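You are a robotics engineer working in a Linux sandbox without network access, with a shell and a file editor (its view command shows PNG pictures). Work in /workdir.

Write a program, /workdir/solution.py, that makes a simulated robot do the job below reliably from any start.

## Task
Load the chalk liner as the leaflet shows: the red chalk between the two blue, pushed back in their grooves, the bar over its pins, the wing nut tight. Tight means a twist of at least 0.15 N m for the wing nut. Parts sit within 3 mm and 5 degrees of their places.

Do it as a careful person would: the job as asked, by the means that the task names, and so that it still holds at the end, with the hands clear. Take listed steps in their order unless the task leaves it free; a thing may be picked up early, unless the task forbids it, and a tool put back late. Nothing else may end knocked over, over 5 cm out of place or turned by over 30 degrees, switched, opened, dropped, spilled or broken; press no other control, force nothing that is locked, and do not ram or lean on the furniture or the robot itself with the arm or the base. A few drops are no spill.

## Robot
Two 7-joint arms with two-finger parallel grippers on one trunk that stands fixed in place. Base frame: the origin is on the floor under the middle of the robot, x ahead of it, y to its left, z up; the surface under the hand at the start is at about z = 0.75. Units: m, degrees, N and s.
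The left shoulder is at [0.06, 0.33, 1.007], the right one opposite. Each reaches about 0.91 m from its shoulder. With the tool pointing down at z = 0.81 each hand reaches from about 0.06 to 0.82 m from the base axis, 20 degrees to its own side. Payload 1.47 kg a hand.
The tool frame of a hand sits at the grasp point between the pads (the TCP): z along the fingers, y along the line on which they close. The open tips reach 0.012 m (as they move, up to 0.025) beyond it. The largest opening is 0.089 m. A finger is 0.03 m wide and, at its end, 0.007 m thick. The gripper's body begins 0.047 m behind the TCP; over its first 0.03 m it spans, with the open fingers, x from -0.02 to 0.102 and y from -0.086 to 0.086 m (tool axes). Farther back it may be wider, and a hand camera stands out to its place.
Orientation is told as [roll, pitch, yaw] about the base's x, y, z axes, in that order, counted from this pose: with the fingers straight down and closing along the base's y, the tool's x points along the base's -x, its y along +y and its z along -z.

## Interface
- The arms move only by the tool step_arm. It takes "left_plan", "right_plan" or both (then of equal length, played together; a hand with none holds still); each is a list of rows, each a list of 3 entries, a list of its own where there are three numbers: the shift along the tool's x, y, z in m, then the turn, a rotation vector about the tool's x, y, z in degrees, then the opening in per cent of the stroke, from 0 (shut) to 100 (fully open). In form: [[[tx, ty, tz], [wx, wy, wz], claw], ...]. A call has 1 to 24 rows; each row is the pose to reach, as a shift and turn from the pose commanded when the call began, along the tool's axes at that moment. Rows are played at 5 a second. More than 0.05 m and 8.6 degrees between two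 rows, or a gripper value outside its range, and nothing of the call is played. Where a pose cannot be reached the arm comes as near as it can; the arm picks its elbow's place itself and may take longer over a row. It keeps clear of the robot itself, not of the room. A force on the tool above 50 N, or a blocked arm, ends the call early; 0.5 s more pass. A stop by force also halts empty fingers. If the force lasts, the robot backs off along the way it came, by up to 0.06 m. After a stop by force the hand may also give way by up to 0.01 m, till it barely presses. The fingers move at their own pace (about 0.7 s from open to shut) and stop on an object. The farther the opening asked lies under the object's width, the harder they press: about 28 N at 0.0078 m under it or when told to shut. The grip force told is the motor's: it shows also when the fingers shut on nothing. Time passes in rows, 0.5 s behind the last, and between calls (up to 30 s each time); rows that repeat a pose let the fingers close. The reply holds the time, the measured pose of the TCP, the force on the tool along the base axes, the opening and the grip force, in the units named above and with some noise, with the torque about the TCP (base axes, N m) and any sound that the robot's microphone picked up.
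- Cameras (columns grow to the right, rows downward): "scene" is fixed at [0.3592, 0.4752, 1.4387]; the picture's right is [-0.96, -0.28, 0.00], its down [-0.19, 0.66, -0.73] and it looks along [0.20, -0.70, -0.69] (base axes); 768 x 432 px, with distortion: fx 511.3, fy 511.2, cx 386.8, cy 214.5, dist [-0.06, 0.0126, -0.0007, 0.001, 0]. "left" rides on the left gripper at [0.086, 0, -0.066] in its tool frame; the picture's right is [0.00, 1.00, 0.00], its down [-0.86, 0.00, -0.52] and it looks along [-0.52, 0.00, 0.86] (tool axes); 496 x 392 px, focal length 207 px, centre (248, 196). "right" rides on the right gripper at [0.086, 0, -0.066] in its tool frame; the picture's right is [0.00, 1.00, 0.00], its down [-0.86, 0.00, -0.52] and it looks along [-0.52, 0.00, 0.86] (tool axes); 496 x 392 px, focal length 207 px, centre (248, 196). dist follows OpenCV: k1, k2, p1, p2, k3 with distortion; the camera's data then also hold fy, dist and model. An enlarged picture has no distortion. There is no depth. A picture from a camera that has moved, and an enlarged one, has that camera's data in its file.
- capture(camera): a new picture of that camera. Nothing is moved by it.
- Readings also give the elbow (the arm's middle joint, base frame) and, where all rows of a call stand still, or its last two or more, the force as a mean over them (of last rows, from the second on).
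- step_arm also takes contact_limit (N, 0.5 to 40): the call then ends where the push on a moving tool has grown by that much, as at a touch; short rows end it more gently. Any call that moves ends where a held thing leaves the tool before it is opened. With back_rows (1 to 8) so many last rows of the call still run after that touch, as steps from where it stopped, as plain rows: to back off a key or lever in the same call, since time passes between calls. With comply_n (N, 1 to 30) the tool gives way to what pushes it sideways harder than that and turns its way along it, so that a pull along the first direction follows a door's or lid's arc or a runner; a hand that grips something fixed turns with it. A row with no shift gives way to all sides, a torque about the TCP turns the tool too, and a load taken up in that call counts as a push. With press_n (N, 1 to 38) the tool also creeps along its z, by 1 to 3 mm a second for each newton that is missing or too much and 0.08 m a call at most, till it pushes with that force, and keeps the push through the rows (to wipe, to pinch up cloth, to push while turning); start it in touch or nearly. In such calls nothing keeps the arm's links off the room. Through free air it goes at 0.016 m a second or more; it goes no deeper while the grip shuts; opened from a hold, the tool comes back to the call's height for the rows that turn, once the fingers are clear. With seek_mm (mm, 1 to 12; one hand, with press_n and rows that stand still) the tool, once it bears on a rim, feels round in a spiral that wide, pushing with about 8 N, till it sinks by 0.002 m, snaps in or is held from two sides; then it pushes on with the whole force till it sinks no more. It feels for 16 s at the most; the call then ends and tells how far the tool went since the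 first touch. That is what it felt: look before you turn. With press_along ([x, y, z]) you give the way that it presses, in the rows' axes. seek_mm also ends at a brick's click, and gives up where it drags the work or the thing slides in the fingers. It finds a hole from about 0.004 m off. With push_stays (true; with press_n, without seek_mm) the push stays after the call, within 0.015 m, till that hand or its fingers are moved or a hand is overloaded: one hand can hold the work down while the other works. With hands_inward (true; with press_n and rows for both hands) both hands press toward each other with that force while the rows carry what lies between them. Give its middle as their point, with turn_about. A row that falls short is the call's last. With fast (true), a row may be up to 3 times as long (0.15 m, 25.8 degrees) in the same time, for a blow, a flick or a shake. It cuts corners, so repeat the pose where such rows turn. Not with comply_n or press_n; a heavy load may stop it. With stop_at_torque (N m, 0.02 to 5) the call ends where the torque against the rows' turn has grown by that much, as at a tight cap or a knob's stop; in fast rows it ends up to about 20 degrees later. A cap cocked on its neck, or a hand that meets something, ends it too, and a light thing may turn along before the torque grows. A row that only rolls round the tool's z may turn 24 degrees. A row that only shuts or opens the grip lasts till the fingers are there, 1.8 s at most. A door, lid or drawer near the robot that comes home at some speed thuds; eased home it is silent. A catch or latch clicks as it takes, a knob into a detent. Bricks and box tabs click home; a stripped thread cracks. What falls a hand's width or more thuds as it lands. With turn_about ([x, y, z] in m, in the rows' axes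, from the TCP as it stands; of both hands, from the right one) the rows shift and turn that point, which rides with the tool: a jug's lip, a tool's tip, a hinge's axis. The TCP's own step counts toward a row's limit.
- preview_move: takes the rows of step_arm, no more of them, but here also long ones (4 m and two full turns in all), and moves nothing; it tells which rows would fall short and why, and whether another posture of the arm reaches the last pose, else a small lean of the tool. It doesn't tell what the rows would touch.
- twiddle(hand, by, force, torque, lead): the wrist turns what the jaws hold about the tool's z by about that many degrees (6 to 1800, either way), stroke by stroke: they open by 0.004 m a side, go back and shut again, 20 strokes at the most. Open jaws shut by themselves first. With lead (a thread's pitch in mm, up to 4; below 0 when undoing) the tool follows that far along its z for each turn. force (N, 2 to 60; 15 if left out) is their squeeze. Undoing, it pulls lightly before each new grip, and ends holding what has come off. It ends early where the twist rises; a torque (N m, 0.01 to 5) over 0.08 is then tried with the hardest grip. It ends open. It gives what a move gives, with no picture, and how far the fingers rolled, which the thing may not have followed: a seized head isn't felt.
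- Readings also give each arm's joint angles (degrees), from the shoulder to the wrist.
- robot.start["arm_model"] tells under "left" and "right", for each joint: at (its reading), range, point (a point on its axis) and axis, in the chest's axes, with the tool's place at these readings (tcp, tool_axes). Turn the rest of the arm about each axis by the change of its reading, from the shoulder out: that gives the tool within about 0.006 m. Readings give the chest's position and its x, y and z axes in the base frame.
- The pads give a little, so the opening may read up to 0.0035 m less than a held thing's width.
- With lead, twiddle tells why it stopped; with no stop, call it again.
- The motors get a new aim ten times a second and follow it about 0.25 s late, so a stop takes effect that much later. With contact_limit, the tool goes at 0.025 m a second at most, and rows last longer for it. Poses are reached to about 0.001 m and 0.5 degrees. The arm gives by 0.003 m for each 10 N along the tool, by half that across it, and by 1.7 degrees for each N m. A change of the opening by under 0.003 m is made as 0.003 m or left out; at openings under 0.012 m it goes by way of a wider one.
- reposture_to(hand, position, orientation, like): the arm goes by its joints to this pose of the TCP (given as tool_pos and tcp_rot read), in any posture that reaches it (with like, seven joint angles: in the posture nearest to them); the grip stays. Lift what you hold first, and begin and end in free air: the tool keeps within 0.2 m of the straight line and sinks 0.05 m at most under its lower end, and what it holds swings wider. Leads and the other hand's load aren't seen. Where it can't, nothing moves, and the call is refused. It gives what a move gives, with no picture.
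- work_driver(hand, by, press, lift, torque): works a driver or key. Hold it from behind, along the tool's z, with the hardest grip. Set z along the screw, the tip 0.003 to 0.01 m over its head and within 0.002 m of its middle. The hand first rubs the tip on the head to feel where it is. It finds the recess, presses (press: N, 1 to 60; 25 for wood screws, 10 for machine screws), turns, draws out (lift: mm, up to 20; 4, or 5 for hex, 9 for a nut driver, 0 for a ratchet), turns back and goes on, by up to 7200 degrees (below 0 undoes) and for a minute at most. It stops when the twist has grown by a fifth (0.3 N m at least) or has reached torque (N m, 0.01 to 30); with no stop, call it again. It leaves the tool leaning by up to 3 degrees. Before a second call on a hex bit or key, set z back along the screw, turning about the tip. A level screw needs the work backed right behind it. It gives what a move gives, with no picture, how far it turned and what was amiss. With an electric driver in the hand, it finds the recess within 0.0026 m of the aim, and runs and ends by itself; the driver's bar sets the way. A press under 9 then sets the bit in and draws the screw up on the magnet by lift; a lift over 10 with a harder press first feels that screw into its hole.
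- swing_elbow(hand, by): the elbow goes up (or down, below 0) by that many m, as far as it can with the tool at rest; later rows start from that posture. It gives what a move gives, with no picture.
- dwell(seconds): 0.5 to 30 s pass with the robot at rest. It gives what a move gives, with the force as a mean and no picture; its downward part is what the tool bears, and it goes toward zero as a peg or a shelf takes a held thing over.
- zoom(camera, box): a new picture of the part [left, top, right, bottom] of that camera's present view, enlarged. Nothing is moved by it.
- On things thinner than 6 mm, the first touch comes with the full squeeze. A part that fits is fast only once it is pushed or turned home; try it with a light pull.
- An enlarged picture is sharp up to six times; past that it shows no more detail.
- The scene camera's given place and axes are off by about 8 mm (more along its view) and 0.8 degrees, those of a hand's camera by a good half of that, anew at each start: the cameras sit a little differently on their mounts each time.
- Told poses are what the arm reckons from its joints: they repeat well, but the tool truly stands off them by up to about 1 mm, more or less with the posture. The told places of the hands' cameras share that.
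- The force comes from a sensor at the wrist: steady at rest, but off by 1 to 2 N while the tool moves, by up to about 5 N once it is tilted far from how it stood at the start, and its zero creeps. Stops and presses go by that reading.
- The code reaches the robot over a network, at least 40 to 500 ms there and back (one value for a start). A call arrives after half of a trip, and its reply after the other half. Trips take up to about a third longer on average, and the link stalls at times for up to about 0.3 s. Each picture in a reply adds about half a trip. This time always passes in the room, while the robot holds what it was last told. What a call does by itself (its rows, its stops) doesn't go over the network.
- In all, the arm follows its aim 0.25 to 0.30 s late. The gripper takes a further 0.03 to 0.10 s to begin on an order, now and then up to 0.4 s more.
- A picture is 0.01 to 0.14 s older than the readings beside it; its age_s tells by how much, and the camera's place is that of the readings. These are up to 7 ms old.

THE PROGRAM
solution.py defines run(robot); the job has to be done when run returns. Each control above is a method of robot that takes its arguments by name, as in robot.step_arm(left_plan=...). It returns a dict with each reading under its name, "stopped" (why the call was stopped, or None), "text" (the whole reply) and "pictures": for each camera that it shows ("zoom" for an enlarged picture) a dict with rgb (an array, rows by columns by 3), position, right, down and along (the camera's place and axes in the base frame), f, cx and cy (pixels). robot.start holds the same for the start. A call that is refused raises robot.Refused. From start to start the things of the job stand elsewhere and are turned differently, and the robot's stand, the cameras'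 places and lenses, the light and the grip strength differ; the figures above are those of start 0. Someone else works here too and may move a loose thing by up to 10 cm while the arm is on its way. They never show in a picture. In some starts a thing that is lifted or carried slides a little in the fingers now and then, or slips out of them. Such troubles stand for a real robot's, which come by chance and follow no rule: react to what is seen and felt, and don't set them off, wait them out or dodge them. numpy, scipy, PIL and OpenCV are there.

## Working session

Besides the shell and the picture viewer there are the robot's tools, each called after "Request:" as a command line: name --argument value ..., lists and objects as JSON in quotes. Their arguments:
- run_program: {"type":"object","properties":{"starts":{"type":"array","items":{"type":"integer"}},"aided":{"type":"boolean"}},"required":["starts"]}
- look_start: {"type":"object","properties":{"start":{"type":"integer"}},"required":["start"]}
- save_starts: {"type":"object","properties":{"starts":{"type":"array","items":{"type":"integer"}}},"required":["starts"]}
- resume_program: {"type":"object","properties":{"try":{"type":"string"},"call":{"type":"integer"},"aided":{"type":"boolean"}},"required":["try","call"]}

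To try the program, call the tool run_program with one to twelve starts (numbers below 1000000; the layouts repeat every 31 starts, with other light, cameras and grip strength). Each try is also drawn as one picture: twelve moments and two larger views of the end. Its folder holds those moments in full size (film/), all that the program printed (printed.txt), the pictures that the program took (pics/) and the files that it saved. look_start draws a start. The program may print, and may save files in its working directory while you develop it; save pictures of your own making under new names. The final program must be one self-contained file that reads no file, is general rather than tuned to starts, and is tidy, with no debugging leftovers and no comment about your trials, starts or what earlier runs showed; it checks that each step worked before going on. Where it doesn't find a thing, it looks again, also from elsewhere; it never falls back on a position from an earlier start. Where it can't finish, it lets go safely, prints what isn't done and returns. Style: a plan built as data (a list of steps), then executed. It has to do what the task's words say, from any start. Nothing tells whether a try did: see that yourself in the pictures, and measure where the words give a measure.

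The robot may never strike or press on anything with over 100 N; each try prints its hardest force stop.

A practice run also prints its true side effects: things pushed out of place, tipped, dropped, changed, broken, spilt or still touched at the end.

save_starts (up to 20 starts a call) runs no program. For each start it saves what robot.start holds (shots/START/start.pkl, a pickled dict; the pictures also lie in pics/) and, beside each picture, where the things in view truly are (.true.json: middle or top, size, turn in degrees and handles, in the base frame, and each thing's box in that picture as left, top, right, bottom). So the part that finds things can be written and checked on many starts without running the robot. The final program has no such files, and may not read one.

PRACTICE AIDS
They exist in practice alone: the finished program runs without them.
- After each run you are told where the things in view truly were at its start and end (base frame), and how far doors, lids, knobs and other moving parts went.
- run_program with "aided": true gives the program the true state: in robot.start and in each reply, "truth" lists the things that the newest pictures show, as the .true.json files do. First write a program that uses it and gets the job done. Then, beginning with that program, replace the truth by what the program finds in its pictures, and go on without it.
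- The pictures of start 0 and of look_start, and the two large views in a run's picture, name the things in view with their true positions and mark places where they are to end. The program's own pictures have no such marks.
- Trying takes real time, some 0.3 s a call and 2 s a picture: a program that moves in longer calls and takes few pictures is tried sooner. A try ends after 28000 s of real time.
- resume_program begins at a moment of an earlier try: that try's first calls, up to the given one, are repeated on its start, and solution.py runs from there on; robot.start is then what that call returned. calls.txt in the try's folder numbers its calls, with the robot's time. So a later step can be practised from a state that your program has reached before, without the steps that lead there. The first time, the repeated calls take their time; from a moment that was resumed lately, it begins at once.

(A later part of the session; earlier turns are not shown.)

```bash
cd /workdir && cat dev/src/a_geom.py dev/src/b_hand.py
```

```text
"""Load the chalk liner: three chalks into their grooves, the bar over its pins, the wing nut tight.

The job is a list of steps (PLAN, at the end of this file).  Each step is a loop of look, act and
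look again, so a part that was moved, slid in the fingers or fell is found anew and fetched.
Things are found by fitting the edges of their shapes to the hand cameras' pictures.
Units are metres, degrees and newtons; a pose is a 4 x 4 matrix in the base frame.
"""
from collections import Counter, namedtuple
from functools import lru_cache, partial
from itertools import islice, product

import cv2
import numpy as np
from numpy.linalg import inv, norm
from scipy.ndimage import gaussian_filter1d
from scipy.optimize import least_squares
from scipy.spatial import ConvexHull
from scipy.spatial.transform import Rotation

MM = 0.001
X, Y, Z = np.eye(3)


class Setback(Exception):
    """An action did not work out; the step it belongs to looks again and starts over."""


# ---------------------------------------------------------------------------------- poses

def rot(vector):
    return Rotation.from_rotvec(np.asarray(vector, float), degrees=True).as_matrix()


def rotvec(matrix):
    return Rotation.from_matrix(matrix[:3, :3]).as_rotvec(degrees=True)


def frame(place=(0, 0, 0), axes=np.eye(3)):
    pose = np.eye(4)
    pose[:3, :3], pose[:3, 3] = axes, place
    return pose


def shift(x=0.0, y=0.0, z=0.0):
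    return frame((x, y, z))


def turn(x=0.0, y=0.0, z=0.0):
    return frame(axes=rot((x, y, z)))


def apply(pose, points):
    return np.asarray(points) @ pose[:3, :3].T + pose[:3, 3]


def unit(vector):
    return vector / (norm(vector, axis=-1, keepdims=True) + 1e-12)


def wrap(angle, period=360.0):
    return (angle + period / 2) % period - period / 2


def azimuth(vector):
    return float(np.degrees(np.arctan2(vector[1], vector[0])))


def angle_between(a, b):
    return float(np.degrees(np.arctan2(norm(np.cross(a, b)), a @ b)))


def swing(a, b):
    """The shortest turn (a rotation vector) from direction a to direction b."""
    return unit(np.cross(a, b)) * angle_between(a, b)


def raised(pose, height):
    return shift(z=height) @ pose


DOWN = turn(y=180)      # the tool with its fingers straight down, closing along y


def tool_pose(place, yaw):
    return frame(place) @ turn(z=yaw) @ DOWN


# --------------------------------------------------------------------------------- shapes

def box(xs, ys, zs):
    return np.array(list(product(xs, ys, zs)), float)


def ring(x, y, z, radius, count=24):
    a = np.arange(count) * 2 * np.pi / count
    return np.c_[x + radius * np.cos(a), y + radius * np.sin(a), np.full(count, z)]


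def lathe(x, y, *profile):
    """A round body about an upright axis, from (radius, height) pairs."""
    return np.vstack([ring(x, y, z, radius) for radius, z in profile])


def mirrored(outline):
    return list(outline) + [(-x, y) for x, y in outline]


def rounded(outline, top, radius):
    """A slab with rounded edges, which stands out from the outline by their radius."""
    bend = [(radius * np.cos(a), radius * (1 - np.sin(a))) for a in np.radians((0, 30, 60, 90))]
    return np.vstack([ring(x, y, z, out, 12) for x, y in outline for out, up in bend for z in (up, top - up)])


class Shape:
    """A union of convex solids, each given by its corners in mm, with points along its edges.

    holes are (x, y, z, radius) of round openings in a face that looks along +z (or along -z
    where the radius is negative).
    """

    def __init__(self, solids, spacing=2.0, holes=()):
        self.corners = [np.asarray(solid, float) * MM for solid in solids]
        self.points = np.vstack(self.corners)
        self.low, self.high = self.points.min(axis=0), self.points.max(axis=0)
        self.middle = (self.low + self.high) / 2
        self.boxes = [(corners.min(axis=0), corners.max(axis=0)) for corners in self.corners]
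        hulls = [ConvexHull(corners) for corners in self.corners]
        self.planes = [np.unique(hull.equations.round(7), axis=0) for hull in hulls]
        rows = [row for hull in hulls for row in self._edge_points(hull, spacing * MM)]
        for x, y, z, radius in holes:
            rim = ring(0, 0, 0, 1.0, 20)
            rows += [np.r_[(np.array([x, y, z]) + abs(radius) * r) * MM, np.cross(Z, r),
                           np.sign(radius) * Z, np.sign(radius) * Z, 1] for r in rim]
        rows = np.array(rows)
        at, one, other = rows[:, 0:3], rows[:, 6:9], rows[:, 9:12]
        aside = 0.2 * MM * (one - other)
        seam = (self.distance(at + aside) < -1e-5) | (self.distance(at - aside) < -1e-5)
        rows = rows[~seam & (self.distance(at) > -1e-5)]
        self.at, self.along, self.one, self.other = np.split(rows[:, :12], 4, axis=1)
        self.sharp = rows[:, 12] > 0

    @staticmethod
    def _edge_points(hull, spacing):
        """Rows of: a point, the edge's direction, the two faces' normals, whether it is sharp."""
        for face, neighbours in enumerate(hull.neighbors):
            for k, neighbour in enumerate(neighbours):
                one, other = hull.equations[face, :3], hull.equations[neighbour, :3]
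                if neighbour < face or one @ other > 0.9999:
                    continue
                a, b = hull.points[np.delete(hull.simplices[face], k)]
                count = max(1, round(norm(b - a) / spacing))
                for t in (np.arange(count) + 0.5) / count:
                    yield np.r_[a + (b - a) * t, unit(b - a), one, other, one @ other < 0.8]

    def distance(self, points, enough=MM):
        """A lower bound on each point's distance from the shape, up to enough; negative inside."""
        least = np.full(len(points), enough)
        for (low, high), p in zip(self.boxes, self.planes):
            near = ((points > low - enough) & (points < high + enough)).all(axis=1)
            least[near] = np.minimum(least[near], (points[near] @ p[:, :3].T + p[:, 3]).max(axis=1))
        return least

    def height(self, points):
        """The shape's top over or under each point; minus infinity beside it."""
        tops = []
        for p in self.planes:
            beyond = points[:, :2] @ p[:, :2].T + p[:, 3]
            up = p[:, 2] > 1e-6
            top = (-beyond[:, up] / p[up, 2]).min(axis=1)
            tops.append(np.where((beyond + top[:, None] * p[:, 2]).max(axis=1) < 1e-6, top, -np.inf))
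        return np.max(tops, axis=0)

    def hides(self, eye, points):
        """Which of the points lie behind the shape as seen from eye."""
        hidden = np.zeros(len(points), bool)
        rays = points - eye
        for (low, high), p in zip(self.boxes, self.planes):
            near = norm(np.cross(unit(rays), (low + high) / 2 - eye), axis=1) < norm(high - low) / 2
            start = p[:, :3] @ eye + p[:, 3] + 0.1 * MM
            rate = rays[near] @ p[:, :3].T
            t = -start / np.where(np.abs(rate) < 1e-12, 1e-12, rate)
            enters = np.where(rate < 0, t, 0.0).max(axis=1)
            hidden[near] |= enters < np.where(rate >= 0, t, 1.0).min(axis=1).clip(max=1.0)
        return hidden

    def edges_seen(self, eye):
        """Indices of the edge points that face eye, and which of them lie on an outline."""
        one = ((eye - self.at) * self.one).sum(axis=1) > 0
        other = ((eye - self.at) * self.other).sum(axis=1) > 0
        index = np.nonzero((one != other) | (self.sharp & one))[0]
        index = index[~self.hides(eye, self.at[index])]
        return index, (one != other)[index]


def gap(shape, pose, other, other_pose, enough=15 * MM):
    """The room between two shapes, as far as it is less than enough."""
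    room = enough
    apart = norm(apply(pose, shape.middle) - apply(other_pose, other.middle))
    if apart > (norm(shape.high - shape.low) + norm(other.high - other.low)) / 2 + enough:
        return room
    for one, two, between in ((shape, other, inv(other_pose) @ pose), (other, shape, inv(pose) @ other_pose)):
        points = apply(between, np.r_[one.at, one.points])
        points = points[((points > two.low - enough) & (points < two.high + enough)).all(axis=1)]
        if len(points):
            room = min(room, two.distance(points, enough).min())
    return room


# The board's frame: the middle of the mat on the board's top, x toward the rim and the leaflet.
BOARD_THICKNESS = 12 * MM
MAT_HALF, MAT_TOP = np.array([65, 120]) * MM, 1 * MM
MAT = Shape([box((-65, 65), (-120, 120), (0.4, 1))], spacing=6)
BOARD = Shape(
    [box((-90, 130), (-275, 265), (-12, 0)), box((122, 130), (-275, 265), (0, 16)),
     box((-65, 65), (-120, 120), (0, 1))]
    + [box((-68, 68), (y - 4, y + 4), (0, 8)) for y in (-235, -185)]
    + [box((x + side * 6, x + side * 8.5), (y - 4, y + 4), (8, 12))
       for x, y, side in product((-44, 1, 46), (-235, -185), (-1, 1))]
    + [box((x - 4, x + 4), (162, 228), (0, 8)) for x in (-40, 30)], spacing=8)
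SURROUNDINGS = Shape(
    [box((-900, 900), (-900, 900), (-100, -12)),
     [(x, y, z) for x, z in ((135, -12), (330, 255), (330, -12)) for y in (-290, 290)]], spacing=500)

# The holder's frame: under the middle of its head's rear edge, y along the handle.
HOLDER_TOP, GROOVE_FLOOR, GROOVE_END, GROOVE_PITCH = 16 * MM, 10 * MM, -22 * MM, 35 * MM
STUD_Y, STUD_TOP = -13 * MM, 36 * MM
HEAD = rounded(mirrored([(48.5, -68.4), (48.5, -1.6)]), 16.1, 1.6)
HOLDER = Shape(
    [HEAD.clip(max=(99, 99, 10)), HEAD.clip(min=(-99, -22, 10)), box((-48, 48), (-5.1, -0.3), (15, 20))]
    + [HEAD.clip((left, -99, 10), (right, -22, 99))
       for left, right in ((-99, -40.3), (-29.7, -5.3), (5.3, 29.7), (40.3, 99))]
    + [rounded(mirrored(outline), 16, 2.8) for outline in (
        [(47.5, -2.8), (13.8, 6.4)], [(11, 0), (8.5, 41)], [(8.5, 41), (11.7, 93), (10.2, 99), (4, 103.3)])]
    + [lathe(x, -13, (2.5, 15), (2.5, 31.3), (1.6, 32.3)) for x in (-35, 35)]
    + [lathe(0, -13, (3, 15), (3, 35.1), (2.1, 36.1))],
    holes=[(0, 92.8, 16.1, 2.8)])

# A chalk's frame: its middle, x along it.
CHALK_HALF, CHALK_RADIUS = 40 * MM, 5 * MM
CHALK = Shape([lathe(0, 0, (4.4, -40), (5, -39.3), (5, 39.3), (4.4, 40))[:, ::-1]])

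# The bar's frame: its middle, x along it, the holes toward +y.
BAR_HALF, BAR_HOLES_Y = np.array([50, 22.5, 4]) * MM, 9.5 * MM
BAR = Shape([box((-50, 50), (-22.5, 22.5), (-4, 4))],
            holes=[(x, 9.5, 4, radius) for x, radius in ((-35, 3.1), (0, 3.6), (35, 3.1))])

# The nut's frame: the middle of its foot, z along its bore, x from wing to wing.
WING_TIP = np.array([17.4, 0, 10.5]) * MM
WING = [(5.2, 1.8), (11.3, 3.3), (17.4, 10.3), (16.8, 15.6), (15.2, 17.3), (11.6, 17.3), (4.6, 8.6)]
NUT = Shape([lathe(0, 0, (6.5, 0), (5.2, 9))]
            + [[(side * r, y, z) for r, z in WING for y in (-1.4, 1.4)] for side in (-1, 1)],
            spacing=1.0, holes=[(0, 0, 9, 3.2), (0, 0, 0, -3.2)])

# Where the parts belong, in the holder's frame.
CHALK_SEATS = [shift(x, GROOVE_END - CHALK_HALF, GROOVE_FLOOR + CHALK_RADIUS) @ turn(z=90)
               for x in (-GROOVE_PITCH, 0, GROOVE_PITCH)]
BAR_SEAT = shift(0, STUD_Y - BAR_HOLES_Y, GROOVE_FLOOR + 2 * CHALK_RADIUS + BAR_HALF[2])
NUT_SEAT = shift(0, STUD_Y, BAR_SEAT[2, 3] + BAR_HALF[2])
NUT_START = shift(0, STUD_Y, STUD_TOP)

# The gripper, in the tool's frame.
STROKE, FINGER_HALF = 88.8 * MM, 15.3 * MM
GIVE = 0.3 * MM     # by how much the arm gives along the tool for each newton
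GRIPPER = Shape([box((-20, 102), (-86, 86), (-77, -47)), box((-30, 118), (-60, 60), (-110, -66)),
                 box((-50, 50), (-50, 50), (-290, -110))], spacing=15)
CAMERA = frame((0.0865, 0, -0.0664), rot((0, -31.14, 0)) @ rot((0, 0, 90)))


def tip_reach(opening):
    """How far the fingertips stand beyond the TCP; they swing on an arc as they open."""
    return float(np.interp(opening, np.array([0, 10, 20, 35, 50, 70, 89]) * MM,
                           np.array([24.2, 24.8, 24.9, 24.3, 22.7, 18.5, 13]) * MM))


@lru_cache(maxsize=None)
def fingers(opening):
    """The fingers and their links at an opening in whole mm."""
    half, tip = FINGER_HALF / MM, tip_reach(opening * MM) / MM
    return Shape([box((-width, width), side * (opening / 2 + np.array([inner, outer])), (tip - back, tip - front))
                  for side in (-1, 1)
                  for width, inner, outer, front, back in ((half, 0, 7, 0, 62), (half, 0, 13, 17, 62),
                                                           (18, 0, 20, 40, 72), (18, -4, 34, 55, 85))], spacing=3)


def fingers_at(opening):
    return fingers(round(opening / MM))


# --------------------------------------------------------------------------------- motion

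ROOMY_POSTURE = [-85, 45, 85, 115, -40, 75, -60]      # elbow outward, all joints far from their ends


class Hand:
    """One arm: its last readings, moves to poses in the base frame, and its camera."""

    def __init__(self, robot, side):
        self.robot, self.side = robot, side
        self.sense = 1 if side == "right" else -1
        model = robot.start["arm_model"][side]
        points = np.array(model["point"])
        self.shoulder = points[0] + robot.start["chest position"]
        self.length = norm(points[3] - points[1]) + norm(points[4] - points[3])
        wrist = np.array(model["tool_axes"]) @ (np.array(model["tcp"]) - points[5])
        self.wrist_aside, self.wrist_back = norm(wrist[:2]), wrist[2]
        self.mount = np.eye(4)      # the camera's true pose in its told frame
        self.read(robot.start)
        self.asked = min(self.opening, STROKE)

    def read(self, reply):
        def reading(name):
            return reply[f"{self.side}_{name}"]
        axes = Rotation.from_euler("xyz", reading("tcp_rot"), degrees=True).as_matrix()
        self.pose = frame(reading("tool_pos"), axes) @ DOWN
        self.force = np.array(reply.get(f"{self.side}_mean force", reading("contact_force")))
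        self.moment = np.array(reading("moment"))
        self.opening, self.squeeze = reading("width"), reading("gripper_force")
        self.joints = reading("joint angles")
        self.wrist = self.sense * self.joints[6]
        self.stopped = reply.get("stopped")

    @property
    def place(self):
        return self.pose[:3, 3]

    @property
    def holding(self):
        return self.squeeze > 6 and self.opening > max(self.asked + 0.5 * MM, 1.2 * MM)

    @property
    def cramped(self):
        """Whether the arm has drifted into a posture in which a joint may run into its end."""
        return self.joints[1] < 0 or max(abs(self.joints[k]) for k in (0, 2, 4)) > 145

    def spare_reach(self, pose):
        """How much farther the arm could stretch at this pose of the tool."""
        way = pose[:3, :3].T @ (pose[:3, 3] - self.shoulder) - self.wrist_back * Z
        return self.length - np.hypot(norm(way[:2]) - self.wrist_aside, way[2])

    def wrist_at(self, pose):
        """Roughly the last joint's angle at this pose; it grows with a turn about the tool's z."""
        outward = unit((pose[:3, 3] - self.shoulder) * (1, 1, 0))
        return wrap(15 * self.sense - azimuth(pose[:3, :3].T @ rot(swing(-Z, pose[:3, 2])) @ outward))

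    def can(self, pose):
        """Whether the arm takes this pose with ease, and with its wrist well above the tool."""
        way = pose[:3, 3] - self.shoulder
        return (self.spare_reach(pose) > 7 * MM and norm(way[:2]) > 0.25
                and abs(self.wrist_at(pose)) < 155 and unit(way[:2]) @ pose[:2, 2] < 0.72)

    def drawn_in(self, pose, spare=15 * MM):
        """The pose, brought toward the shoulder as far as it lies out of reach."""
        for _ in range(100):
            if self.spare_reach(pose) >= spare:
                break
            pose = frame(5 * MM * unit((self.shoulder - pose[:3, 3]) * (1, 1, 0))) @ pose
        return pose

    def call(self, control, **arguments):
        try:
            self.read(control(**arguments))
        except self.robot.Refused as refusal:
            raise Setback(f"a move was refused: {refusal}") from refusal
        return self.stopped

    def play(self, rows, **options):
        """Plays rows of (shift, turn) in the tool's axes; tells why it stopped early, if it did."""
        claw = float(np.clip(100 * self.asked / STROKE, 0, 100))
        plan = [[[float(v) for v in way], [float(v) for v in angle], claw] for way, angle in rows]
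        return self.call(self.robot.step_arm, **{f"{self.side}_plan": plan}, **options)

    def reposture(self, goal):
        angles = Rotation.from_matrix((goal @ DOWN)[:3, :3]).as_euler("xyz", degrees=True)
        self.call(self.robot.reposture_to, hand=self.side, position=goal[:3, 3].tolist(),
                  orientation=angles.tolist(), like=ROOMY_POSTURE)

    def rest(self, rows=3, **options):
        return self.play([(np.zeros(3), np.zeros(3))] * rows, **options)

    def jaws(self, opening):
        self.asked = opening
        self.rest(1)

    def spin(self, angle, step=20.0, **options):
        """Rolls the tool about its own z, which is clockwise from above when it points down."""
        count = int(np.ceil(abs(angle) / step))
        return self.play([(np.zeros(3), Z * angle * (k + 1) / count) for k in range(count)], **options)

    def ease(self):
        """Takes back a downward push, which is stored in the arm's give."""
        if self.force[2] > 1.5:
            self.play([(-Z * GIVE * (self.force[2] - 0.5) * share, np.zeros(3)) for share in (0.5, 1, 1)])

    def route(self, start, goal, step, wrist=None):
        """Poses on the straight way, rolling the way round that keeps the wrist inside its range."""
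        lean = swing(start[:3, 2], goal[:3, 2])
        roll = rotvec((rot(lean) @ start[:3, :3]).T @ goal[:3, :3])[2]
        way = goal[:3, 3] - start[:3, 3]

        def on_the_way(t, roll):
            return frame(start[:3, 3] + way * t, rot(lean * t) @ start[:3, :3] @ rot(Z * roll * t))

        wrist = self.wrist_at(start) if wrist is None else wrist
        wrist += wrap(self.wrist_at(on_the_way(1, 0)) - self.wrist_at(start))
        if abs(roll) > 10 or abs(wrist + roll) > 200:
            roll += 360 * round((self.wrist_at(goal) - wrist - roll) / 360)
        count = int(max(1, np.ceil(norm(way) / step), np.ceil(np.hypot(norm(lean), roll) / 8)))
        return [on_the_way(k / count, roll) for k in range(1, count + 1)]

    def move(self, goal, step=0.04, **options):
        poses = self.route(self.pose, goal, step, self.wrist)
        for part in np.array_split(poses, int(np.ceil(len(poses) / 22))):
            if self.play([(pose[:3, 3], rotvec(pose)) for pose in inv(self.pose) @ part], **options):
                break
        return self.stopped

    def off(self, goal):
        """The distance and the angle between the tool and a pose."""
        return norm(goal[:3, 3] - self.place), norm(rotvec(inv(self.pose) @ goal))

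    def go(self, goal, within=2 * MM, step=0.04):
        """A move through free air that has to arrive."""
        for attempt in range(3):
            if self.move(goal, step):
                raise Setback(f"the {self.side} hand was stopped: {self.stopped}")
            distance, angle = self.off(goal)
            if distance < within * (1 + attempt) and angle < within / MM + attempt:
                return
        if distance > 4 * MM or angle > 3:
            raise Setback(f"the {self.side} hand falls short of its pose")

    def feel(self, goal, force, step=3 * MM):
        """Moves slowly toward a pose; tells whether it was stopped on the way."""
        return bool(self.move(goal, step, contact_limit=force))

    def picture(self):
        return self._view(self.robot.capture(camera=self.side)["pictures"][self.side])

    def close_up(self, points):
        """An enlarged picture that just holds these points."""
        whole = self.robot.start["pictures"][self.side]
        size = np.array(whole["rgb"].shape[1::-1], float)
        seen = apply(inv(self.pose @ CAMERA @ self.mount), points)
        pixels = seen[:, :2] / seen[:, 2:].clip(min=0.01) * whole["f"] + (whole["cx"], whole["cy"])
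        low, high = pixels.min(axis=0).clip(0, size), pixels.max(axis=0).clip(0, size)
        half = size / 2 * np.clip(((high - low) / size).max(), 1 / 5.5, 1)
        middle = ((low + high) / 2).clip(half, size - half)
        corners = [int(round(v)) for v in (*(middle - half), *(middle + half))]
        return self._view(self.robot.zoom(camera=self.side, box=corners)["pictures"]["zoom"])

    def _view(self, picture):
        return View(picture, self.mount, self.opening)
```

```bash
cd /workdir && cat dev/src/d_parts.py dev/src/e_cell.py
```

```text
# ---------------------------------------------------------------------------------- parts

# A way to hold a part: a point between the pads and the closing line in the part's frame, the width
# there, by how much less the jaws are asked to open, how far the fingertips may reach beyond that
# point (mm), how poor a hold it is, by how much the part may shift in it (slacks for a fit), by how
# much the jaws may lean against the line, and how far the point may be from the pads' middle (mm).
Hold = namedtuple("Hold", "point line width squeeze depths cost shifts leans asides",
                  defaults=(0, ((3, 1.5, 2, 1.5, 3, 1.5), (9, 1.5, 6, 3, 20, 3)),
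                            (0, 5, -5, 10, -10), (0, 6, -6, 10.5, -10.5, 12, -12)))
GOOD_FIT = 0.45


class Part:
    """A loose thing: its shape, the ways to hold it, and where it was last seen.

    ups are the directions in its frame that point up when it rests; feet are the points under
    which it is borne.
    """
    shape, holds, symmetries, ups, feet = None, (), (np.eye(4),), (Z,), None

    def __init__(self, name, colour=None):
        self.name, self.colour, self.pose = name, colour, None

    @property
    def place(self):
        return apply(self.pose, self.shape.middle)

    def tidy(self, pose, up=Z):
        """Of the poses that look alike, the one that is most nearly right side up."""
        return pose

    def put(self, pose, level):
        """The pose lowered or raised till the part rests on what is under it."""
        return raised(pose, level(apply(pose, self.feet)) - self.bottom(pose))

    def bottom(self, pose):
        return apply(pose, self.shape.points)[:, 2].min()

    def rests(self, pose, level):
        """The poses next to this one in which the part would rest, the nearest first."""
        ups = np.unique([(same[:3, :3] @ up).round(6) for up, same in product(self.ups, self.symmetries)], axis=0)
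        ups = sorted(ups @ pose[:3, :3].T, key=lambda up: -up[2])
        middle = apply(pose, self.shape.middle)
        return [self.put(frame(middle, rot(swing(up, Z))) @ frame(-middle) @ pose, level)
                for up in ups if up is ups[0] or angle_between(up, ups[0]) < 25]

    def shown(self, views, pose, others):
        """Whether the pictures show the part's colour where it should be."""
        return True

    def blobs(self, views, level, sizes):
        """Middle and direction of the patches of the part's colour, the likeliest in size first."""
        found = []
        for view in views:
            mask = cv2.GaussianBlur(self.colour(view.rgb), (0, 0), view.f / 300) > 0.4
            mask = cv2.morphologyEx(mask.astype(np.uint8), cv2.MORPH_CLOSE, np.ones((3, 3), np.uint8),
                                    iterations=round(view.f / 200))
            count, labels, stats, _ = cv2.connectedComponentsWithStats(mask)
            for label in np.nonzero(stats[1:, cv2.CC_STAT_AREA] > 25)[0] + 1:
                pixels = np.argwhere(labels == label)[:, ::-1]
                pixels = pixels[::1 + len(pixels) // 2000]
                points = view.on_level(pixels, level(None) + 7 * MM)
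                points = view.on_level(pixels, level(points[::1 + len(points) // 30], 75) + 7 * MM)
                axes = np.linalg.eigh(np.cov(points[:, :2].T))[1][:, ::-1]
                low, high = np.percentile(points[:, :2] @ axes, (1, 99), axis=0)
                misfit = np.abs(np.log((high - low + MM) / sizes)).sum()
                if misfit < 1.8 and norm(points[0] - view.eye) < 0.5:
                    found.append((misfit, np.r_[axes @ (low + high) / 2, points[0, 2]], azimuth(axes[:, 0])))
        return [blob[1:] for blob in sorted(found, key=lambda blob: blob[0])]

    def outlines(self, views, level, heights, yaws):
        """Poses at which the part's outline, seen from above, matches edges in the pictures."""
        pitch, poses = 1.5 * MM, []
        flat = self.shape.at[:, 2] > self.face - 0.9 * MM
        flat &= (self.shape.at[:, 2] < self.face + 0.2 * MM) & (np.abs(self.shape.along[:, 2]) < 0.1)
        marks, along = self.shape.at[flat] - self.shape.middle, self.shape.along[flat]
        size = int(norm(marks[:, :2], axis=1).max() / pitch) + 4

        def draw(yaw):
            cells = np.rint(apply(turn(z=yaw), marks)[:, :2] / pitch).astype(int) + size
            twice = 2 * (np.arctan2(along[:, 1], along[:, 0]) + np.radians(yaw))
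            patterns = np.zeros((2, 2 * size + 1, 2 * size + 1), np.float32)
            for pattern, wave in zip(patterns, (np.cos(twice), np.sin(twice))):
                np.add.at(pattern, tuple(cells.T), wave / len(marks))
            return patterns

        for view, height in product(views, heights):
            height += level(None) + self.face - self.shape.low[2]
            rim = view.on_level(box((0, view.rgb.shape[1]), (0, view.rgb.shape[0]), (0,))[:, :2], height)
            low, high = (np.clip(end, view.eye - 0.27, view.eye + 0.27)[:2] for end in (rim.min(0), rim.max(0)))
            layers = edge_directions(*view.from_above(view.rgb, low, ((high - low) / pitch).astype(int) + 1,
                                                      pitch, height))
            for score, x, y, yaw in best_matches(layers, draw, yaws, low, pitch, 2):
                pose = shift(x, y, height - self.face) @ turn(z=yaw) @ shift(*-self.shape.middle[:2])
                poses.append((score, pose))
        return [pose for _, pose in sorted(poses, key=lambda entry: -entry[0])]


class Chalk(Part):
    shape, symmetries = CHALK, (np.eye(4), turn(z=180))
    feet = np.arange(-30, 31, 3)[:, None] * X * MM
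    holds = [Hold(x * MM * X, Y, 2 * CHALK_RADIUS, 4 * MM, (6.5, 3.2), cost)
             for x, cost in ((28, 0), (-28, 0), (35.5, 0.3), (-35.5, 0.3), (0, 0))]

    def tidy(self, pose, up=Z):
        side = unit(np.cross(up, pose[:3, 0]))
        return frame(pose[:3, 3], np.c_[pose[:3, 0], side, np.cross(pose[:3, 0], side)])

    def shown(self, views, pose, others):
        axis, shares = apply(pose, np.arange(-37, 38, 2)[:, None] * X * MM), []
        for view in views:
            points = axis[view.sees(axis, others)]
            if len(points):
                shares += list(self.colour(view.sample(view.rgb, view.project(points)[None]))[0] > 0.3)
        return len(shares) > 8 and np.mean(shares) > 0.9

    def guesses(self, views, level):
        for middle, yaw in self.blobs(views, level, np.array([80, 11]) * MM):
            yield [self.put(frame(middle) @ turn(z=yaw), level)]


class Bar(Part):
    shape, face = BAR, BAR_HALF[2]
    feet = box(np.arange(-40, 41, 5), (-19.5, 19.5), (0,)) * MM
    holds = [Hold(np.zeros(3), Y, 2 * BAR_HALF[1], 8 * MM, (6.5, 2.2))]

    def tidy(self, pose, up=Z):
        return pose if pose[:3, 2] @ up > 0 else pose @ turn(y=180)

    def guesses(self, views, level):
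        for pose in self.outlines(views, level, (-BOARD_THICKNESS, 0, 8 * MM), range(0, 180, 3)):
            yield [self.put(pose @ turn(z=yaw), level) for yaw in (0, 180)]


class Nut(Part):
    """It stands on its foot, lies on the tops of its wings, or lies on its hub, rolled to some degree."""
    shape, symmetries, feet = NUT, (np.eye(4), turn(z=180)), np.array([(0, 0, 4.5 * MM)])
    ups = [Z, rot(X * -30)[:, 1], *(rot(Z * roll)[:, 1] for roll in (0, 16, -16, 24, -24))]
    pinch = Hold(np.array([0, 0, 13.5]) * MM, Y, 2.8 * MM, 2.8 * MM, (3.2,), 0, ((0, 1, 4, 1, 0, 1),))
    loosely = ((3, 1.5, 2, 3, 3, 3), (5, 1.5, 5, 17, 20, 10))
    tips = Hold(WING_TIP[2] * Z, X, 2 * WING_TIP[0], 7 * MM, (7, 5.2, 3.7), 1, loosely, (0,))
    ends = Hold(NUT.middle, Z, NUT.high[2], 7 * MM, (5.4, 4.2), 1.5, loosely, (0, 5, -5), (0,))
    holds = [pinch, tips, ends]

    def bottom(self, pose):
        """A wing's tip does not count: it may hang over an edge."""
        return apply(pose, NUT.points[np.abs(NUT.points[:, 0]) < 12 * MM])[:, 2].min()

    def shown(self, views, pose, others):
        inner, shares = apply(pose, box((-13, -9, 0, 9, 13), (0,), (7, 8, 9)) * MM), []
        for view in views:
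            points = inner[view.sees(inner, others)]
            if len(points):
                shares += list(self.colour(view.sample(view.rgb, view.project(points)[None]))[0] > 0.2)
        return not shares or np.mean(shares) > 0.25

    def guesses(self, views, level):
        rests = [turn(z=yaw) @ turn(*swing(up, Z))
                 for up in self.ups[:5] for yaw in range(0, 360 if up[1] else 180, 30)]
        for middle, _ in self.blobs(views, level, np.array([34, 17]) * MM):
            yield [self.put(frame(middle) @ rest @ frame(-NUT.middle), level) for rest in rests]


class Holder(Part):
    shape, face = HOLDER, HOLDER_TOP
    feet = box((-40, 40), (-60, 0), (0,)) * MM
    holds = [Hold(np.array([0, 38, 8]) * MM, X, 23.5 * MM, 8 * MM, (5,))]

    def guesses(self, views, level):
        for pose in self.outlines(views, level, (MAT_TOP,), range(0, 360, 3)):
            yield [self.put(pose, level)]


# --------------------------------------------------------------- the workplace and its things

TABLE_ABOUT = 0.75
LOOKING_HEIGHT, OVERVIEW_HEIGHT = 0.10, 0.19
# How far a fit may move a thing: three shifts (mm) and three turns (degrees).
RESTING, TUMBLED = (5, 5, 0.3, 0.6, 0.6, 5), (5, 5, 7, 14, 14, 5)
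Load = namedtuple("Load", "hand part held grip")


def around(shape, pose, margin):
    """Points that enclose a shape with a margin."""
    return np.vstack([apply(pose, shape.points) + margin * way for way in (X, -X, Y, -Y)])


class Cell:
    """The two hands, what is known of the things, and the ways to look at them and move among them."""

    def __init__(self, robot):
        self.robot = robot
        self.right, self.left = self.hands = Hand(robot, "right"), Hand(robot, "left")
        self.board = None
        self.holder, self.bar, self.nut = Holder("holder"), Bar("bar"), Nut("wing nut", brass)
        self.chalks = [Chalk("blue chalk", blue), Chalk("red chalk", red), Chalk("blue chalk", blue)]
        self.parts = [self.holder, *self.chalks, self.bar, self.nut]
        self.parked = set()
        self.load = None

    def things(self, *but):
        if self.load:
            self.load.part.pose = self.load.hand.pose @ self.load.held
        return [(BOARD, self.board)] + [(part.shape, part.pose) for part in self.parts
                                        if part.pose is not None and part not in but]

    def level(self, part, points, share=100):
        """The height of what may lie under this part at these points; with none, the board's."""
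        if points is None:
            return self.board[2, 3]
        above = self.parts[[type(other) for other in self.parts].index(type(part)):]
        heights = [shape.height(apply(inv(pose), points)) + pose[2, 3] for shape, pose in self.things(*above)]
        return max(np.percentile(np.max(heights, axis=0).clip(min=0), share, method="lower"),
                   self.board[2, 3] - BOARD_THICKNESS)

    def room(self, tool, opening, *but):
        """The least room around the hand at this pose; the gripper's body has to keep farther off."""
        least = np.inf
        for shape, pose in [(SURROUNDINGS, self.board), *self.things(*but)]:
            least = min(least, gap(fingers_at(opening), tool, shape, pose),
                        gap(GRIPPER, tool, shape, pose, 25 * MM) - 6 * MM)
            if least < 0:
                break
        return least

    # ---- moving about

    def passable(self, hand, start, goal):
        """Whether the straight way between two poses is within reach and clear of everything."""
        carried = self.load[1:2] if self.load else ()
        for tool in hand.route(start, goal, 0.02)[::-2]:
            if hand.spare_reach(tool) < 2 * MM or self.room(tool, max(hand.asked, hand.opening), *carried) < 7 * MM:
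                return False
            if carried and any(gap(carried[0].shape, tool @ self.load.held, shape, pose) < 10 * MM
                               for shape, pose in self.things(*carried)):
                return False
        return True

    def travel(self, hand, goal, within=2 * MM):
        """Brings a hand to a pose over the things, on the lowest way that is clear."""
        for other in self.hands:
            if other is not hand or hand.cramped:
                self.park(other)
        self.parked.discard(hand)
        lowest = self.board[2, 3] + (0.064 if self.load else 0.075)
        for lift, inward in product(np.arange(0, 0.16, 0.012), (0, 0.06)):
            ends = [raised(end, max(0, lowest + lift - end[2, 3])) for end in (hand.pose, goal)]
            vias = [hand.drawn_in(end, inward) for end in ends] if inward else []
            way = [ends[0], *vias, ends[1]]
            if all(self.passable(hand, a, b) for a, b in zip(way, way[1:])):
                break
        else:
            way = [hand.drawn_in(raised(end, max(0, lowest + 0.1 - end[2, 3]))) for end in (hand.pose, goal)]
        step = 0.02 if self.load else 0.04
        for pose in way:
            if min(norm(hand.pose - pose), norm(goal - pose)) > MM:
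                hand.go(pose, 8 * MM, step)
        hand.go(goal, within, step)

    def park(self, hand):
        """Takes a hand up and aside, out of the other one's way, with the arm in a roomy posture."""
        if hand in self.parked:
            return
        rest = tool_pose(hand.shoulder + (0.39, -0.17 * hand.sense, 0), -90 * hand.sense)
        step = 0.02 if self.load else 0.04
        if hand.place[2] < TABLE_ABOUT + 0.15:
            hand.move(raised(hand.pose, 0.05), step)
            hand.move(hand.drawn_in(raised(hand.pose, 0.06), 0.05), step)
        hand.move(rest, step)
        if hand.joints[1] < 30 or hand.cramped or hand.off(rest)[0] > 0.02:
            hand.reposture(rest)
        if hand.off(rest)[0] > 0.02:
            raise Setback(f"the {hand.side} hand does not get out of the way")
        self.parked.add(hand)

    def viewpoint(self, hand, target, height):
        """A pose from which the hand's camera looks down on a point, and how poor it is."""
        options = []
        for yaw in range(0, 360, 20):
            wish = tool_pose(target + height * Z, yaw) @ shift(x=-0.45 * height)
            tool = hand.drawn_in(wish)
            x, y, z = apply(inv(tool @ CAMERA), target)
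            if hand.can(tool) and self.room(tool, STROKE) > 10 * MM:
                options.append((abs(hand.wrist_at(tool) - hand.wrist) / 200 + norm(tool - wish) / 0.04
                                + 4 * max(0, abs(x / z) - 0.5) + 8 * max(0, abs(y / z + 0.3) - 0.35), tool))
        return min(options, key=lambda option: option[0], default=(np.inf, None))

    def look_at(self, target, height):
        """Brings the handiest camera over a point; gives its hand."""
        options = [(*self.viewpoint(hand, target, height), hand) for hand in self.hands]
        _, tool, hand = min(options, key=lambda option: option[0] + 1.5 * (option[2] in self.parked))
        if tool is None:
            raise Setback("no camera can be brought there")
        hand.asked = STROKE
        self.travel(hand, tool, 10 * MM)
        return hand

    # ---- finding things

    def possible(self, part, pose):
        """Whether the part could lie there: not on the leaflet, and not where its twin is."""
        place = apply(pose, part.shape.middle)
        x, y, _ = apply(inv(self.board), place)
        twins = [other for other in self.parts
                 if other is not part and other.name == part.name and other.pose is not None]
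        return (-0.35 < x < BOARD.high[0] and abs(y) < 0.42
                and all(norm((other.place - place)[:2]) > 8 * MM for other in twins))

    def fit(self, part, views, pose, slack):
        """The part's fit at rest near a pose; it may turn out to lie higher or aslant."""
        others = self.things(part)
        rests = part.rests(pose, partial(self.level, part))
        found = max((fit(views, part.shape, rest, slack, others, part.colour)
                     for rest in (rests if slack is RESTING else rests[:1])), key=lambda one: one.score)
        aslant = np.abs(apply(rests[0], part.shape.points) - apply(pose, part.shape.points)).max() > 2 * MM
        if found.score < 0.52 and (aslant or found.score > 0.2) and slack is RESTING and part is not self.holder:
            tumbled = fit(views, part.shape, pose if aslant else found.pose, TUMBLED, others, part.colour)
            found = tumbled if tumbled.score > found.score + 0.12 else found
        if found.count < 25 or not part.shown(views, found.pose, others) or not self.possible(part, found.pose):
            return found._replace(score=0.0)
        return found._replace(pose=part.tidy(found.pose))

    def candidates(self, part, views):
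        """Fits of the part anywhere in the pictures, the best first."""
        groups = (group for group in part.guesses(views, partial(self.level, part)) if self.possible(part, group[0]))
        found = []
        for group in islice(groups, 5):
            slack = (*RESTING[:5], 16) if len(group) > 2 else RESTING
            found.append(max((self.fit(part, views, pose, slack) for pose in group), key=lambda one: one.score))
        return sorted(found, key=lambda one: -one.score)

    def still_there(self, part, view):
        """Brings the part's pose up to date if the picture shows it about where it was."""
        found = self.fit(part, [view], part.pose, RESTING)
        if found.score > GOOD_FIT:
            self.update(part, found.pose)
        return found.score > GOOD_FIT

    def update(self, part, pose):
        """Notes a part's new pose; what lies on the holder goes along with that."""
        if part is self.holder and part.pose is not None:
            carried = self.load.part if self.load else None
            for other in self.parts[1:]:
                if other.pose is not None and other is not carried:
                    x, y, z = apply(inv(part.pose), other.place)
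                    if abs(x) < 0.045 and -0.075 < y < 0 and GROOVE_FLOOR < z:
                        other.pose = pose @ inv(part.pose) @ other.pose
        part.pose = pose

    def follow_board(self, view):
        """Keeps up with the board, which lies loose on the table."""
        found = fit([view], MAT, self.board, (6, 6, 0.1, 0.1, 0.1, 2), self.things()[1:], green)
        if found.count < 40:
            return
        if found.score < GOOD_FIT:
            rough = find_mat([view], self.board[2, 3] + MAT_TOP)
            found = fit([view], MAT, rough.pose, (15, 15, 0.1, 0.1, 0.1, 4), self.things()[1:], green)
        moved = norm(apply(found.pose, MAT.points) - apply(self.board, MAT.points), axis=1).max()
        if found.score > GOOD_FIT and moved > 3 * MM:
            self.board = shift(*found.pose[:2, 3], self.board[2, 3]) @ turn(z=azimuth(found.pose[:3, 0]))

    def confirm(self, part):
        """Takes a close look where the part is thought to be; tells whether it was found there."""
        for _ in range(2):
            aim = part.place
            hand = self.look_at(aim, LOOKING_HEIGHT)
            view = hand.close_up(around(part.shape, part.pose, 18 * MM))
            found = [self.fit(part, [view], part.pose, RESTING)]
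            if found[0].score < 0.6 or (part is self.nut and part.pose[2, 2] < 0.9):
                found += self.candidates(part, [view])[:1]
            best = max(found, key=lambda one: one.score)
            if best.score < GOOD_FIT:
                return False
            self.update(part, best.pose)
            if norm(part.place - aim) < 12 * MM:
                break
        return True

    def locate(self, part):
        """Finds a part: where it was last seen, else around there, else all over the workplace."""
        last = [] if part.pose is None else [part.place]
        if last and self.confirm(part):
            return
        spots = apply(self.board, [(x, y, 0) for x in (0.02, -0.17) for y in (-0.2, 0, 0.2)])
        spots = sorted(spots, key=lambda spot: norm(spot - (last or [self.board[:3, 3]])[0]))
        for spot in [*last, *spots]:
            view = self.look_at(spot, OVERVIEW_HEIGHT).picture()
            self.follow_board(view)
            for found in self.candidates(part, [view])[:2]:
                if found.score > 0.3:
                    self.update(part, found.pose)
                    if self.confirm(part):
                        return
        part.pose = None
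        raise Setback(f"the {part.name} is nowhere to be seen")
```

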